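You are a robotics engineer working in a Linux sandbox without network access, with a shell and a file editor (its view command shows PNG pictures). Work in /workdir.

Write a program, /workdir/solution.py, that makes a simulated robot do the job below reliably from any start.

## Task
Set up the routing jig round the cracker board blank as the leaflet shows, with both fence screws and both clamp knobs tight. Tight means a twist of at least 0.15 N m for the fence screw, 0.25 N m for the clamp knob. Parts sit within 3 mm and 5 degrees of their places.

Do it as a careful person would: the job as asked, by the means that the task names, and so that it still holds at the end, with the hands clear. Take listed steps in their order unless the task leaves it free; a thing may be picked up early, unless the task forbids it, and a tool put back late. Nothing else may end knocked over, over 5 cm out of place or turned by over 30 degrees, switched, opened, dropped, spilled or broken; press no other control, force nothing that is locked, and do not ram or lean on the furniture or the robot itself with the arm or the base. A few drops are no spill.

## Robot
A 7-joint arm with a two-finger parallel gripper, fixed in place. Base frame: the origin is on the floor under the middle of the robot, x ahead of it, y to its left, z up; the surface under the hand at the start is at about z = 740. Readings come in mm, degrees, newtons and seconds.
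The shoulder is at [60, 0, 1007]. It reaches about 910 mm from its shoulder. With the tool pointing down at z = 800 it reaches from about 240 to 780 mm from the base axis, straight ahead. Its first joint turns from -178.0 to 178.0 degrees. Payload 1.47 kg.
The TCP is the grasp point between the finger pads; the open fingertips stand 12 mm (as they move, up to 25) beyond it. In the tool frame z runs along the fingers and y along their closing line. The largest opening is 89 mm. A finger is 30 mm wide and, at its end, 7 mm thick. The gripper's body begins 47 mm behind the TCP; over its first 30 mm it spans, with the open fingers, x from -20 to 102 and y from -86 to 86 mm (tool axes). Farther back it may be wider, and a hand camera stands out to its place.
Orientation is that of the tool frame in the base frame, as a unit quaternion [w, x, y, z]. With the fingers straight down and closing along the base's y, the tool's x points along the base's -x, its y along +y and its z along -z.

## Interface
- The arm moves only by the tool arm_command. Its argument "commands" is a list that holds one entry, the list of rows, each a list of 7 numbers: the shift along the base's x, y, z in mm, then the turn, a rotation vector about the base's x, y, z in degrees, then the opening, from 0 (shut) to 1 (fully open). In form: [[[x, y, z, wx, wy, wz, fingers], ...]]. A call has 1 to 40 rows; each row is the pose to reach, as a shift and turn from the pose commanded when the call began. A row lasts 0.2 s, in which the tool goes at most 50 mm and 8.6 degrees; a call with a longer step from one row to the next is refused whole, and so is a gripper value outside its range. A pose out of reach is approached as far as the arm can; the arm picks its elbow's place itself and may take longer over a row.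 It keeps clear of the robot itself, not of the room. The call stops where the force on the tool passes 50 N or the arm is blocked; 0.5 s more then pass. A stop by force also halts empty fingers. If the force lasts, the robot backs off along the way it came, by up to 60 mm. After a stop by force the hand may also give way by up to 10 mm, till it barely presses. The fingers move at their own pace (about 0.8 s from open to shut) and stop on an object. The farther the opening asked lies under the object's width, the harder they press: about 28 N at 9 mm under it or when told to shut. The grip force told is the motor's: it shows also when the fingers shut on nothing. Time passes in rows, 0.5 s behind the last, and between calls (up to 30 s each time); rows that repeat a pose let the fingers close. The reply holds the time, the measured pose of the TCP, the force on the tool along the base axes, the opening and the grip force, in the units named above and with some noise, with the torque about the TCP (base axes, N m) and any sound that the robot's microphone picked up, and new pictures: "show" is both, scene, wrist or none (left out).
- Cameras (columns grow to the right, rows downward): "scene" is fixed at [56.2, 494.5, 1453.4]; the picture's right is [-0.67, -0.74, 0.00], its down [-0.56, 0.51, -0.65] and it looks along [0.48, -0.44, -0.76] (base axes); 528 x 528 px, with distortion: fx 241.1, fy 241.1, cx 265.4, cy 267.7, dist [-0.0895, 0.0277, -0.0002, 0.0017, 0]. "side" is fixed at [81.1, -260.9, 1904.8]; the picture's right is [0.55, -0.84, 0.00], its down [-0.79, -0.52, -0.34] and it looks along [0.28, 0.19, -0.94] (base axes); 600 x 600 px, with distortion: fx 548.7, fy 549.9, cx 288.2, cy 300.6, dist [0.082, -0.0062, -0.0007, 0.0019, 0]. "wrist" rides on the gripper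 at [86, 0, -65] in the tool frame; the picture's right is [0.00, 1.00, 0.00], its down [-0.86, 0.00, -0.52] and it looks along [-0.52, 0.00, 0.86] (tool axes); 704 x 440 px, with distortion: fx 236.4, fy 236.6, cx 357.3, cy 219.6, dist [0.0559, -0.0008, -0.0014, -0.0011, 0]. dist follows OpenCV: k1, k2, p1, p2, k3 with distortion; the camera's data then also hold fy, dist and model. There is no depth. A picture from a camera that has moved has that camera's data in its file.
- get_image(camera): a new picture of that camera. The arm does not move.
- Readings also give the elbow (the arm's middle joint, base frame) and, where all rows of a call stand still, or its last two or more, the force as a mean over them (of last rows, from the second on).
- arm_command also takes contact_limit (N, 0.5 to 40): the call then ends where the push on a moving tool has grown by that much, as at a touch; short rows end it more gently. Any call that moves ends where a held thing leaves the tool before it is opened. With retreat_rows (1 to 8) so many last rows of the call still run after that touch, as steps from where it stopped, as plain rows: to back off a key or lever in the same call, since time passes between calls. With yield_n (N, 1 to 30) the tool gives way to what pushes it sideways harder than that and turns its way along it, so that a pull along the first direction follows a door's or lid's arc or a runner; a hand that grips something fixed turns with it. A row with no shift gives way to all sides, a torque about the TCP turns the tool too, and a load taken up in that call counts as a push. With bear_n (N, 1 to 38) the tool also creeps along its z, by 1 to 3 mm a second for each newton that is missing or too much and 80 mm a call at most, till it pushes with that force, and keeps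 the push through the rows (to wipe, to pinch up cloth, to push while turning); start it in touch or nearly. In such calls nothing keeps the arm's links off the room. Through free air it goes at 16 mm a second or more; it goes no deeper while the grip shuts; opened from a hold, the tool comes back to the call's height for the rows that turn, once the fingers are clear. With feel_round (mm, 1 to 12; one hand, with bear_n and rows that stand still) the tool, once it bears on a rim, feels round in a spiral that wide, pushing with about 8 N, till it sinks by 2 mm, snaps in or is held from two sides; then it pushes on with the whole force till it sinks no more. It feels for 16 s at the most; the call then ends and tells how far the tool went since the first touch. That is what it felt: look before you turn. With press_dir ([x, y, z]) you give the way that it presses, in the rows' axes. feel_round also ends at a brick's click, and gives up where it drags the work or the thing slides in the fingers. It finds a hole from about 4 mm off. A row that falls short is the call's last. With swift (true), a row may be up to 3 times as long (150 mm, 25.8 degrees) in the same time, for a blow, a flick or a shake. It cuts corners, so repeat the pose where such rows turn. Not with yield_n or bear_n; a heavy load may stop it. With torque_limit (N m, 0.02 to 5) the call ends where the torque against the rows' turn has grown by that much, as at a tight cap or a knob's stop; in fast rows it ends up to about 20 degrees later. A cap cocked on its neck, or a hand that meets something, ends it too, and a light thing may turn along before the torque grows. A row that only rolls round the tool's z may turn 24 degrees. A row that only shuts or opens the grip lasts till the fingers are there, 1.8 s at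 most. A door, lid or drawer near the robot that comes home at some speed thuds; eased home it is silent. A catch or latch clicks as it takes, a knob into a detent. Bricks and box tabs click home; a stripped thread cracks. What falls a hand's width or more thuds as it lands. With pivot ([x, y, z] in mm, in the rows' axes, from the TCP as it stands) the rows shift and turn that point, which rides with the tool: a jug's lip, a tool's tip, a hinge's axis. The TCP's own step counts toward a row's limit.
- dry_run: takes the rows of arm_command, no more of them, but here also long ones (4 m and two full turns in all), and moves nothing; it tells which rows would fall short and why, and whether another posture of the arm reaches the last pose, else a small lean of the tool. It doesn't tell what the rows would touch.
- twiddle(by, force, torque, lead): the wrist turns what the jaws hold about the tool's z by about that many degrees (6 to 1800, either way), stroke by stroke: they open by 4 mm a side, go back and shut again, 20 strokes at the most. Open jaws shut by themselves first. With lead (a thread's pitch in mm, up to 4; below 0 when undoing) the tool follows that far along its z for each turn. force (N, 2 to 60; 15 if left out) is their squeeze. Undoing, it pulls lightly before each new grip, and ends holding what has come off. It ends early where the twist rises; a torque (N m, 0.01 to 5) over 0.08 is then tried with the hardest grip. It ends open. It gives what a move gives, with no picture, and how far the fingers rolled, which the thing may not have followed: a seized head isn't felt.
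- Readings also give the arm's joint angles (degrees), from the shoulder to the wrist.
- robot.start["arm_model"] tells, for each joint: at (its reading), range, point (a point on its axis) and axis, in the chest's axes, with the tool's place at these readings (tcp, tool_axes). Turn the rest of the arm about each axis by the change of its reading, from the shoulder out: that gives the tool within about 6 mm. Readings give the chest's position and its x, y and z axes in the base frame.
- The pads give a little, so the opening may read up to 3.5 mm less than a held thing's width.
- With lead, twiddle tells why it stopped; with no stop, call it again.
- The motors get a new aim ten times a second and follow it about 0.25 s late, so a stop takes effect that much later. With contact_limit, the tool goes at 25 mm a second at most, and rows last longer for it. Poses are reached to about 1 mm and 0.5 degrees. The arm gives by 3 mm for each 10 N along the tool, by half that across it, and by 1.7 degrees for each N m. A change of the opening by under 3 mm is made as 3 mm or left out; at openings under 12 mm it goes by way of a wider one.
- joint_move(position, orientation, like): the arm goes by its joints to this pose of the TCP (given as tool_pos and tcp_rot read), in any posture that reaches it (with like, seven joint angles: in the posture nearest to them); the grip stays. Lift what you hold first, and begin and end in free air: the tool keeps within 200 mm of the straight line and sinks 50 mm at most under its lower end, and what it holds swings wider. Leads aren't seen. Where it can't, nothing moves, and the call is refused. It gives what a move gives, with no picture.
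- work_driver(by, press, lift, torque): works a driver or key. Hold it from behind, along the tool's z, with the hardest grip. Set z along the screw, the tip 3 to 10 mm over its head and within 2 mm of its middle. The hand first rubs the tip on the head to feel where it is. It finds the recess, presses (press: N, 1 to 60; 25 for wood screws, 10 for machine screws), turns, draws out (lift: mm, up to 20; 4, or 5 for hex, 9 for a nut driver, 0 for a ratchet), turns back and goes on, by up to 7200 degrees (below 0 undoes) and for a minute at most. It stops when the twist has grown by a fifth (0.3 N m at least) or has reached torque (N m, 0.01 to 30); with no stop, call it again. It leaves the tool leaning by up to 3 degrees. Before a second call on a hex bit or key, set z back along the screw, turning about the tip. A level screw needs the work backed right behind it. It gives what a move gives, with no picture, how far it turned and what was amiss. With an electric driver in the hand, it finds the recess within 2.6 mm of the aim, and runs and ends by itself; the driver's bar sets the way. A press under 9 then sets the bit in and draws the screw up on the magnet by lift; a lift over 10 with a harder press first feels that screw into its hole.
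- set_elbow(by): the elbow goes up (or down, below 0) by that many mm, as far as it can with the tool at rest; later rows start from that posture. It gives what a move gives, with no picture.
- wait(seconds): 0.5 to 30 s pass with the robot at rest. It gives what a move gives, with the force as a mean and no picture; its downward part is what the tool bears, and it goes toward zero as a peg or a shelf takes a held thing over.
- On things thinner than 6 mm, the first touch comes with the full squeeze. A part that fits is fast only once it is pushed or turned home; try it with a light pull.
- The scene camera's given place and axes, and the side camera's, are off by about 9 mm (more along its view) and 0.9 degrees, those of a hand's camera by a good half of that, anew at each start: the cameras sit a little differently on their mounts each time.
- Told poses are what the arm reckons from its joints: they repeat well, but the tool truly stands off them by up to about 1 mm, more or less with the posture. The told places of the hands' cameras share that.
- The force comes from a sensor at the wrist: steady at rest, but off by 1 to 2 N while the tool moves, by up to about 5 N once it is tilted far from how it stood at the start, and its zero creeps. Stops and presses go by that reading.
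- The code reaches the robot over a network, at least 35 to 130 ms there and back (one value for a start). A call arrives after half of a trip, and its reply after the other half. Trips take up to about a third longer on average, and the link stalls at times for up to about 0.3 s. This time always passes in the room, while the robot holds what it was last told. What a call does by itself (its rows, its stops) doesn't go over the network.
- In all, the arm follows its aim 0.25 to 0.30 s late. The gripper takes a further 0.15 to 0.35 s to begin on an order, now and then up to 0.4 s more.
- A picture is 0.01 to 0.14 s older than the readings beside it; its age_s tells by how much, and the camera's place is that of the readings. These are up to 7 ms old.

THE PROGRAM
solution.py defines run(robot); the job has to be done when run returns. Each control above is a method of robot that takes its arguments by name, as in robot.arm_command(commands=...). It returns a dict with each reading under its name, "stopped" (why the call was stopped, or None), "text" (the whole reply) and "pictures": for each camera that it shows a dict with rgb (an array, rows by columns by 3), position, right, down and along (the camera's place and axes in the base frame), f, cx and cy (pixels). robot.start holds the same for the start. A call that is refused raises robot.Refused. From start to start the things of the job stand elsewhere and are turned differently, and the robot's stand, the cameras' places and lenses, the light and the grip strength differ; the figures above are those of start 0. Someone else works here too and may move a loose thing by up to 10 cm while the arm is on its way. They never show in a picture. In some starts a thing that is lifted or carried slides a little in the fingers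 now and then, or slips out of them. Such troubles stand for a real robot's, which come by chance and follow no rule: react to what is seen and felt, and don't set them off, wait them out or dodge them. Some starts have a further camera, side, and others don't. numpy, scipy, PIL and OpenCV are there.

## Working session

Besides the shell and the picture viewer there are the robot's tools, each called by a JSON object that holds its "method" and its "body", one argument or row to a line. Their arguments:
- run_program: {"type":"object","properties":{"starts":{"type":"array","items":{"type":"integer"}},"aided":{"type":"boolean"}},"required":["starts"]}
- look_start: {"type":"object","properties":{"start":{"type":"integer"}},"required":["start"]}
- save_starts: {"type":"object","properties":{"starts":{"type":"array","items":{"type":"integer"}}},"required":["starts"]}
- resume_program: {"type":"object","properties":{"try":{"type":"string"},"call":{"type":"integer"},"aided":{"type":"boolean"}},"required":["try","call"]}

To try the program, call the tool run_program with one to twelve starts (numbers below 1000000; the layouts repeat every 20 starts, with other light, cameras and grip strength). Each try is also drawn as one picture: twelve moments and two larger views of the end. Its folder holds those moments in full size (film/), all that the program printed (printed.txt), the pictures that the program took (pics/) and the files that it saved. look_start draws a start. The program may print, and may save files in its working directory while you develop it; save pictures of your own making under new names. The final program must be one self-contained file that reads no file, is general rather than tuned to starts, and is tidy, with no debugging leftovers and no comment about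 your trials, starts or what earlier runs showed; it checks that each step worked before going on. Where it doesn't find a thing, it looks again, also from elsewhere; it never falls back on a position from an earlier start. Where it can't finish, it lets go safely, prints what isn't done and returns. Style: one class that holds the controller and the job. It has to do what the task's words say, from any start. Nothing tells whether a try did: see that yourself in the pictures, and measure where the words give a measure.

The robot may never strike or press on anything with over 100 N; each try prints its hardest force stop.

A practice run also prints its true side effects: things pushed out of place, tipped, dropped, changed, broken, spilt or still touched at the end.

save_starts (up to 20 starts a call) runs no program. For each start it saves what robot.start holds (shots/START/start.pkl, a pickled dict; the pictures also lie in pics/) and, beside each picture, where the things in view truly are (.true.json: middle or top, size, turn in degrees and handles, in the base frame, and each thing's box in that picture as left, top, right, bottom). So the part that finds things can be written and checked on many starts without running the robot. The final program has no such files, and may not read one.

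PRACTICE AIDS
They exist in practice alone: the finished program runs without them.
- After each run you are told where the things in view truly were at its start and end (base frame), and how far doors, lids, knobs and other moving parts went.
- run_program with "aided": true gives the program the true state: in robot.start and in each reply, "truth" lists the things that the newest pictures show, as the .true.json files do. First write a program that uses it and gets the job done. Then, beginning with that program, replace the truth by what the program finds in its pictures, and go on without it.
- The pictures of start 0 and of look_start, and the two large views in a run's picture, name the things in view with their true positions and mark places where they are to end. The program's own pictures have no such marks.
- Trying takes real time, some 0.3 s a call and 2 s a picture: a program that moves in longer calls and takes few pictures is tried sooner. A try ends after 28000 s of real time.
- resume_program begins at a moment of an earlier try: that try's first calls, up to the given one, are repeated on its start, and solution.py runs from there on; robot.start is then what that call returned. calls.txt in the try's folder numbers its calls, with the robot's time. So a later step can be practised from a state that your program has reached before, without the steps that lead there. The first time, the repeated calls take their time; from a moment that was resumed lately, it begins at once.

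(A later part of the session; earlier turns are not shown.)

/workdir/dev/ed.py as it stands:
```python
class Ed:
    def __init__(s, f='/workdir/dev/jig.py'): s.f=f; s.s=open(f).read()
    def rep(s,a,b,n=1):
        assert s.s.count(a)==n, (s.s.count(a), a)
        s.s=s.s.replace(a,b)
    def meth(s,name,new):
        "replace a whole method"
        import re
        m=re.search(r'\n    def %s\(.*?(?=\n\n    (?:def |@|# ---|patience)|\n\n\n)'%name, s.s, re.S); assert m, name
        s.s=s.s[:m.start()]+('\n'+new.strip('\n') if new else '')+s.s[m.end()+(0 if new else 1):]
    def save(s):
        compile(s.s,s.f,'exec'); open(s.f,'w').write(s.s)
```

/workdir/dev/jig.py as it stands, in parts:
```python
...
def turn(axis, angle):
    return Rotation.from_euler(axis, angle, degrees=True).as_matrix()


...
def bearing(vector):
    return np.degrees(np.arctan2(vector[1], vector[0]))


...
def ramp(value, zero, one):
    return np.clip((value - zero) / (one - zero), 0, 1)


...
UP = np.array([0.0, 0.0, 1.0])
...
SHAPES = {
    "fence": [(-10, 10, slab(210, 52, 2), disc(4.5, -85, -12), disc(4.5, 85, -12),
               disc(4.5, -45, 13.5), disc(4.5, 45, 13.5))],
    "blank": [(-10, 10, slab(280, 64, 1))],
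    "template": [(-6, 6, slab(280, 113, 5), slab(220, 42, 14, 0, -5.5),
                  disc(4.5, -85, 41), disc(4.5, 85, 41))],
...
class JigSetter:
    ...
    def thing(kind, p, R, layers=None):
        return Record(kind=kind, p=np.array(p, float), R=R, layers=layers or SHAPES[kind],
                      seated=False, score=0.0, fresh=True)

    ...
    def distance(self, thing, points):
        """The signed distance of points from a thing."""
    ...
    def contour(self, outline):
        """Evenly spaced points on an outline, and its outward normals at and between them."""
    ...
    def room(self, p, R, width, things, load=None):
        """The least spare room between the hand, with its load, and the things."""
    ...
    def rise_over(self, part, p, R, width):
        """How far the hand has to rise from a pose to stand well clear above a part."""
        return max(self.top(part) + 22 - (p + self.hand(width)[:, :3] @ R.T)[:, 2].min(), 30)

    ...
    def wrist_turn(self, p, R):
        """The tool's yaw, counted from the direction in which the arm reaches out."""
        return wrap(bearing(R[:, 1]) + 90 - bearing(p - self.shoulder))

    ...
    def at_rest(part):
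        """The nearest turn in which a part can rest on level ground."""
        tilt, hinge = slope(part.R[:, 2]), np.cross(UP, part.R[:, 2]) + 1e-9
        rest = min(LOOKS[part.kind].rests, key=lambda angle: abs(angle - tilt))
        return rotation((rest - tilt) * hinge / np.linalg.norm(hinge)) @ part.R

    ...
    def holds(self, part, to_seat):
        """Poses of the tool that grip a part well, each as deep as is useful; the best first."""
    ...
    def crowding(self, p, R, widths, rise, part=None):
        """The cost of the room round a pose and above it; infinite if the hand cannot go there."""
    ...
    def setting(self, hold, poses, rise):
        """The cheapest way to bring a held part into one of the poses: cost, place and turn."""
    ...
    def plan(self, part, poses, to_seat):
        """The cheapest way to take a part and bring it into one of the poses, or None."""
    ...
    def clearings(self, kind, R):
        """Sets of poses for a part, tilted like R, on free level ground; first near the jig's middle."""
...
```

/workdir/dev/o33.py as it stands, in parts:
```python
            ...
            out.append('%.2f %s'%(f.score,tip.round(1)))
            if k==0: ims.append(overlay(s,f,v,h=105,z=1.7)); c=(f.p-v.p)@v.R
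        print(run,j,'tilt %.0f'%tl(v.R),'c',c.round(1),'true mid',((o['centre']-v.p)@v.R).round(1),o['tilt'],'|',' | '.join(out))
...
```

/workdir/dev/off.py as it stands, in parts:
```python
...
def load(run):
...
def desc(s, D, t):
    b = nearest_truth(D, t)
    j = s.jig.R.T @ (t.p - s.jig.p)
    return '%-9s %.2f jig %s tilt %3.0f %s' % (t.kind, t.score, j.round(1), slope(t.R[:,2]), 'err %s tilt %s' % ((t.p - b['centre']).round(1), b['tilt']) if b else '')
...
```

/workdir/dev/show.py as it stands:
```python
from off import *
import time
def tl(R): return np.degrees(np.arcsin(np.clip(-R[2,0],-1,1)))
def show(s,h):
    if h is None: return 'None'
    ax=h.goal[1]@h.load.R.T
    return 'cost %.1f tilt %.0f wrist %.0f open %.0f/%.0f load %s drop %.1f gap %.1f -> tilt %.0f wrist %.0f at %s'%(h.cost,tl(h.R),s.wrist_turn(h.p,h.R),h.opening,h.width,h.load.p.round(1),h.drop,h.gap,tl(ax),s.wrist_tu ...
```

View /tmp/a.png

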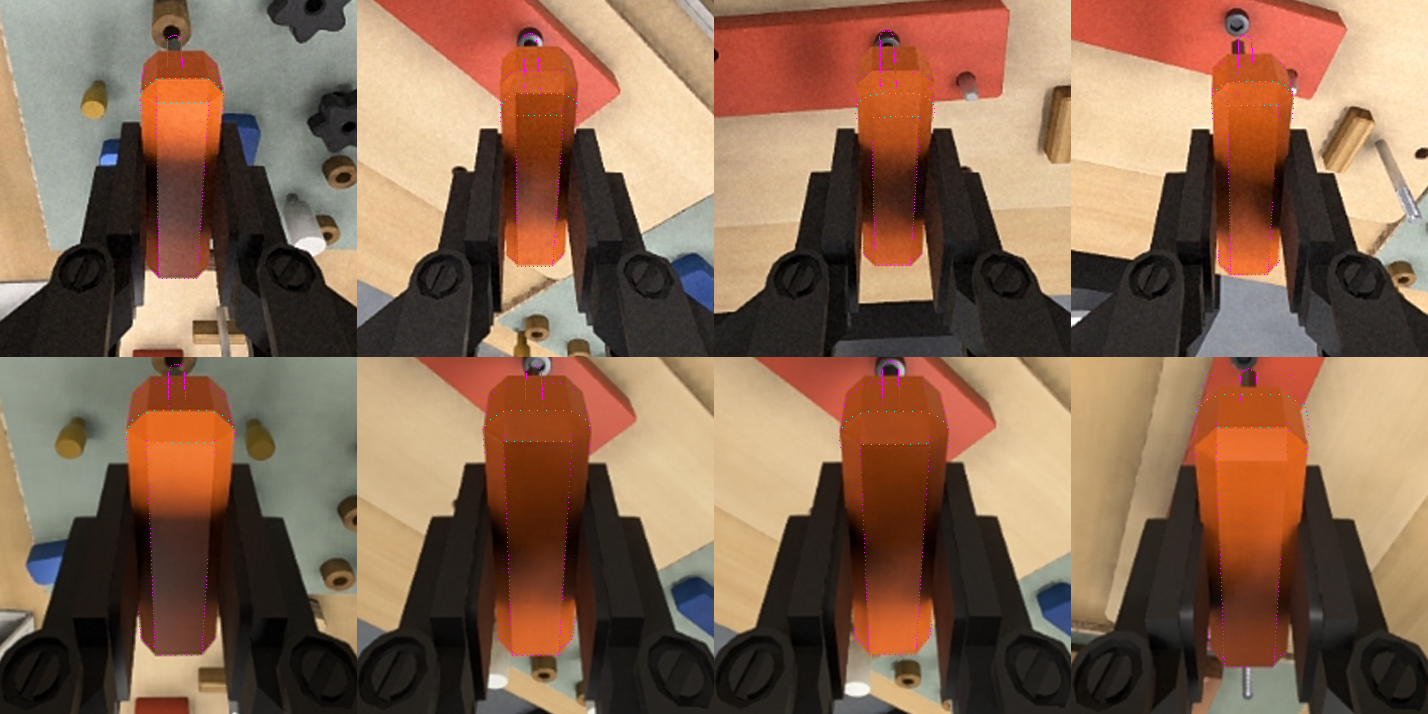

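```bash
cd /workdir/dev; cat > p4.py <<'E'
from ed import Ed
e=Ed()
e.rep('''from scipy.spatial.transform import Rotation
''','''from scipy.spatial import ConvexHull
from scipy.spatial.transform import Rotation
''')
e.rep('import re\n','')
e.rep('''
BASE_HOLES =''','''KEY_CORNERS = np.array([np.multiply(corner, signs) for corner in ((38, 6, 5), (34, 10, 5), (34, 6, 9))
                        for signs in itertools.product((-1, 1), repeat=3)])

BASE_HOLES =''')
e.meth('edges','''
    @staticmethod
    def facet_edges(corners):
        """The edge points of a convex body with flat faces, in the form of edges()."""
        hull, rows = ConvexHull(corners), []
        for face, (ends, others) in enumerate(zip(hull.simplices, hull.neighbors)):
            for index, other in enumerate(others):
                normals = hull.equations[[face, other], :3]
                if face < other and normals[0] @ normals[1] < 0.99:
                    a, b = corners[np.delete(ends, index)]
                    length = np.linalg.norm(b - a)
                    rows += [np.r_[a + (b - a) * run / length, (b - a) / length, normals.ravel(), 0, 0]
                             for run in np.arange(0.8, length - 0.5, 0.6 if length < 20 else 1.5)]
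        return np.array(rows)

    def edges(self, kind):
        """A part's edge points: place, tangent, both faces' normals, is a rim, is a hole's."""
        if ("edges", kind) not in self.cache:
            rows = [self.facet_edges(KEY_CORNERS)] if kind == "key" else []
            for bottom, top, *outlines in SHAPES[kind][3 * len(rows):]:
                for index, outline in enumerate(outlines):
                    points, normal, before, after = self.contour(outline)
                    one, hole = np.ones((len(points), 1)), index > 0
                    for z, face in ((bottom, -UP), (top, UP)):
                        rows.append(np.hstack([points + z * UP, np.cross(UP, normal), one * face,
                                               -normal if hole else normal, one, one * hole]))
                    spacing = np.clip(outline[2] / 25, 1, 3)
                    for z in [] if hole else np.arange(bottom + 1, top - 0.5, spacing):
                        rows.append(np.hstack([points + z * UP, one * UP, before, after, 0 * one, 0 * one]))
            rows = np.vstack(rows)
            beside = rows[:, :3] + 0.3 * (rows[:, 6:9] + rows[:, 9:12])
            self.cache["edges", kind] = rows[self.distance(self.thing(kind, 0, np.eye(3)), beside) > 0.2]
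        return self.cache["edges", kind]
''')
e.rep('''np.geomspace(1, 110, 18)[:, None]
''','''np.geomspace(1, 110, 60 if part.kind == "key" else 18)[:, None]
''')
e.rep('''            "red": ramp(red + 0.6 * blue, 0.42, 0.52),''','''            "red": scarlet,''')
e.rep('''        tints = {
''','''        scarlet = ramp(red + 0.6 * blue, 0.42, 0.52)
        tints = {
''')
e.rep('''"orange": ramp(red, 0.16, 0.26) * ramp(light, -0.9, -0.6),''','''"orange": ramp(red, 0.16, 0.26) * ramp(red + 0.6 * blue, 0.7, 0.55)
            * np.maximum(ramp(light, -0.9, -0.6), ramp(red - blue, 0.7, 1.0)),''')
e.rep('''            "red": scarlet,''','''            "red": ramp(red + 0.6 * blue, 0.42, 0.52),''')
e.rep('''        scarlet = ramp(red + 0.6 * blue, 0.42, 0.52)
''','')
e.save()
E
python p4.py; sed -i 's/if k==0: ims.append(overlay(s,f,v,h=105,z=1.7));/if k==0: v2=Record(**vars(v)); v2.rgb=np.uint8(v.rgb*0.4+v.tints["orange"][...,None]*np.array([0,.45,0])); ims.append(overlay(s,f,v2,h=105,z=1.7));/' o33.py; python o33.py
```

```text
022_start0 48 tilt -0 c [-0.2 -0.1 18.5] true mid [ 0.3 -0.1 53.8] 1 | 0.86 [ -6.8  -0.  105.2] | 0.61 [  8.3  -0.6 100.3] | 0.86 [ -6.3   0.1 105.1] | 0.86 [ -6.6   0.1 105.1]
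022_start0 49 tilt 0 c [ 2.1  0.5 18.4] true mid [ 0.1  0.1 61. ] 0 | 0.62 [-18.2   0.4 103. ] | 0.54 [-16.    0.4  97.7] | 0.54 [-15.7   0.4  97.6] | 0.54 [-15.2   0.4  97.5]
022_start0 50 tilt 0 c [-2.8  0.5 21.4] true mid [-0.3  0.2 61. ] 0 | 0.61 [  6.2  -0.2 107.9] | 0.81 [ -3.8   0.2 110.5] | 0.58 [-22.8  -0.1  99.6] | 0.58 [-22.8  -0.   99.6]
022_start0 51 tilt 2 c [ 0.4  0.4 20.4] true mid [ 2.  -1.6 56.9] 2 | 0.80 [ -3.2   0.2 107.3] | 0.55 [  8.5  -1.2 103.5] | 0.57 [  8.5  -1.4 103.5] | 0.55 [  8.4  -1.2 103.6]
022_start6 36 tilt -0 c [ 0.1  0.8 16.5] true mid [-0.6 -0.5 54.8] 0 | 0.82 [ -4.6   0.7 103.3] | 0.82 [ -4.7   0.7 103.4] | 0.61 [-21.4   0.5  94. ] | 0.82 [ -4.6   0.7 103.3]
022_start6 37 tilt 0 c [ 0.2 -0.3 16.1] true mid [ 0.6 -0.6 54.7] 1 | 0.83 [ -4.8  -0.4 102.9] | 0.82 [ -4.9  -0.4 103. ] | 0.82 [ -4.9  -0.4 103. ] | 0.48 [ 7.7 -0.8 98.5]
022_start6 38 tilt 1 c [-0.  -0.3 16. ] true mid [ 1.9 -0.8 53.7] 1 | 0.85 [ -4.6  -0.5 102.8] | 0.84 [ -4.6  -0.4 102.8] | 0.84 [ -4.5  -0.5 102.8] | 0.85 [ -4.6  -0.4 102.8]
022_start6 39 tilt 0 c [ 1.   0.2 11.8] true mid [-0.2 -0.4 51. ] 2 | 0.71 [ 0.9  0.4 98.8] | 0.71 [ 1.   0.4 98.7] | 0.71 [ 0.9  0.4 98.8] | 0.71 [ 0.9  0.4 98.8]
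103 6 ['key       0.69 jig [479.2  40.9  76. ] tilt   0 err [-0.3 -0.6 39.7] tilt 0']
103 7 ['key       0.61 jig [476.9  39.5  76. ] tilt   0 err [-2.  -0.  39.7] tilt 2']
103 21 []
104 10 ['key       0.68 jig [482.9  40.1  76. ] tilt   0 err [-0.4  0.1 38.7] tilt 0']
104 11 ['key       0.83 jig [483.1  39.6  76. ] tilt   0 err [ 0.4 -0.5 38.7] tilt 0']
106 4 ['key       0.65 jig [474.9  35.2  76. ] tilt   0 err [-0.5 -0.8 38.6] tilt 0']
106 5 ['key       0.63 jig [474.5  35.3  76. ] tilt   0 err [-0.3 -0.4 38.5] tilt 0']
110 6 ['key       0.68 jig [476.   33.7  76. ] tilt   0 err [-0.2 -0.3 38.6] tilt 0']
110 7 []
111 5 ['key       0.67 jig [475.2  34.6  76. ] tilt   0 err [ 0.2  0.2 38.1] tilt 0']
111 6 ['key       0.61 jig [472.8  36.3  76. ] tilt   0 err [ 0.9  1.6 38.1] tilt 3']
113 6 ['key       0.75 jig [475.   34.7  76. ] tilt   0 err [-0.1  0.1 38.6] tilt 0']
113 7 ['key       0.74 jig [474.1  35.2  76. ] tilt   0 err [-0.4  0.1 38.6] tilt 0']
113 27 []
```

View /tmp/a.png

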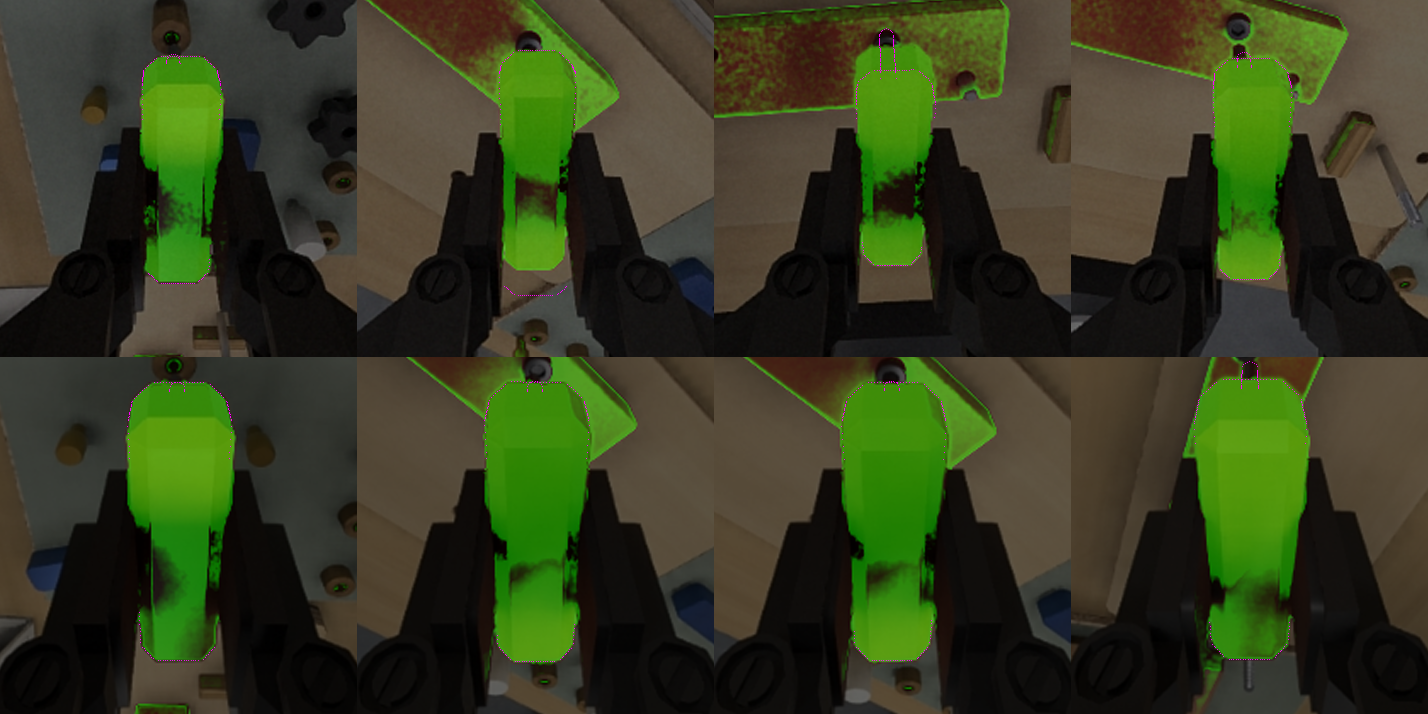

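```bash
cd /workdir/dev; cat > o34.py <<'E'
from show import *
s,V,D=load('023_start102')
for part,seats,st in D['plans'][1:3]:
    s.things,s.floors=pickle.loads(st); print(desc(s,D,part),'axis',bearing(s.jig.R.T@part.R[:,2]).round(1), 'r',np.linalg.norm((part.p-s.shoulder)[:2]))
    s.things=[t for t in s.things if np.linalg.norm(t.p-part.p)>1]
    for h in s.holds(part,True)[:4]:
        rise=s.rise_over(part,h.p,h.R,h.width)
        print('   tilt %.0f wr %.0f cost %.1f'%(tl(h.R),s.wrist_turn(h.p,h.R),h.cost),s.crowding(h.p,h.R,(h.width,h.width+7),rise,part),s.room(h.p,h.R,h.width,s.things),s.room(h.p,h.R,h.width,s.floors),s.setting(h,seats,41)[0])
part,seats,st=D['plans'][0]; s.things,s.floors=pickle.loads(st); s.things=[t for t in s.things if np.linalg.norm(t.p-part.p)>1]
for poses in itertools.islice(s.clearings('screw',s.at_rest(part)),6):
    print((s.jig.R.T@(poses[0][0]-s.jig.p)).round(),['%d:%s'%(bearing(s.jig.R.T@p[1][:,2]),w and '%.0f/%.0f'%(w.cost,tl(w.R))) for p in poses for w in [s.plan(s.thing('screw',*p),seats,True)]])
s,V,D=load('023_start104')
part,seats,st=D['plans'][-1]; s.things,s.floors=pickle.loads(st); s.things=[t for t in s.things if np.linalg.norm(t.p-part.p)>1]
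print([(round(tl(h.R)),round(s.wrist_turn(h.p,h.R))) for h in s.holds(part,False) if abs(tl(h.R))>25][:40])
for poses in itertools.islice(s.clearings('peg',s.at_rest(part)@turn('y',90)),6):
    print((s.jig.R.T@(poses[0][0]-s.jig.p)).round(),['%d:%s'%(bearing(s.jig.R.T@p[1][:,2]),w and '%.0f/%.0f'%(w.cost,tl(w.R))) for p in poses for w in [s.plan(s.thing('peg',*p),seats,True)]])
E
python o34.py
```

```text
screw     0.65 jig [-80.  -53.9   5.6] tilt  83 err [-0.2  0.4  0.2] tilt 83 axis -106.1 r 464.7389572283573
screw     0.61 jig [-76.5 -55.9   5.6] tilt  83 err [-0.1  1.5  0.2] tilt 83 axis -105.0 r 462.56229986949444
[ -0. -55.   6.] ['-78:None', '-48:17/-55', '-18:16/-63', '11:16/20', '41:None', '71:15/20', '101:16/20', '131:None', '161:17/20', '-168:16/-63', '-138:17/-50', '-108:None']
[-80. -55.   6.] ['-78:None', '-48:17/-50', '-18:16/-63', '11:16/20', '41:16/20', '71:15/20', '101:16/20', '131:16/20', '161:None', '-168:17/20', '-138:16/-55', '-108:18/20']
[ 80. -55.   6.] ['-78:17/20', '-48:16/-59', '-18:16/20', '11:None', '41:None', '71:15/20', '101:16/20', '131:16/20', '161:17/20', '-168:16/-63', '-138:17/-50', '-108:None']
[   0. -135.  -14.] ['-78:None', '-48:17/20', '-18:17/20', '11:16/20', '41:16/20', '71:15/20', '101:16/20', '131:16/20', '161:17/20', '-168:17/20', '-138:18/20', '-108:None']
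[ -80. -135.  -14.] ['-78:None', '-48:17/20', '-18:17/20', '11:16/20', '41:16/20', '71:15/20', '101:16/20', '131:None', '161:17/20', '-168:17/20', '-138:18/20', '-108:20/30']
[  80. -135.  -14.] ['-78:17/20', '-48:17/20', '-18:17/-50', '11:16/20', '41:None', '71:None', '101:16/20', '131:16/20', '161:17/20', '-168:17/20', '-138:18/20', '-108:None']
[(30, 1), (30, -14), (30, 16), (30, -29), (-30, -29), (30, 31), (-30, 31), (30, -44), (-30, -44), (30, 46), (-30, 46), (30, -59), (-30, -59), (30, 61), (-30, 61), (30, -74), (-30, -74), (30, 76), (-30, 76), (30, -89), (-30, -89), (30, 91), (-30, 91), (30, -104), (-30, -104), (30, 106), (-30, 106), (-38, -29), (-38, 31), (30, -119), (-30, -119), (30, 121), (-30, 121), (-38, -44), (-38, 47), (30, -134), (30, 136), (-38, -59), (-38, 62), (30, -149)]
[ -0. -55.   8.] ['-140:20/-59', '-110:None', '-80:None', '-50:None', '-20:20/-59', '9:None', '39:24/-55', '69:None', '99:None', '129:None', '159:None', '-170:25/-59']
[ 80. -55.   8.] ['-140:22/-55', '-110:None', '-80:None', '-50:None', '-20:None', '9:None', '39:None', '69:None', '99:None', '129:None', '159:21/-59', '-170:20/-59']
[  -0. -135.  -12.] ['-140:None', '-110:None', '-80:None', '-50:None', '-20:None', '9:None', '39:None', '69:None', '99:None', '129:None', '159:None', '-170:None']
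[ -80. -135.  -12.] ['-140:None', '-110:None', '-80:None', '-50:None', '-20:None', '9:None', '39:None', '69:None', '99:None', '129:None', '159:None', '-170:None']
[  80. -135.  -12.] ['-140:None', '-110:None', '-80:None', '-50:None', '-20:None', '9:None', '39:None', '69:None', '99:None', '129:None', '159:None', '-170:None']
[-160. -135.  -12.] ['-140:22/-55', '-110:None', '-80:None', '-50:None', '-20:None', '9:None', '39:None', '69:None', '99:None', '129:None', '159:None', '-170:20/-59']
```

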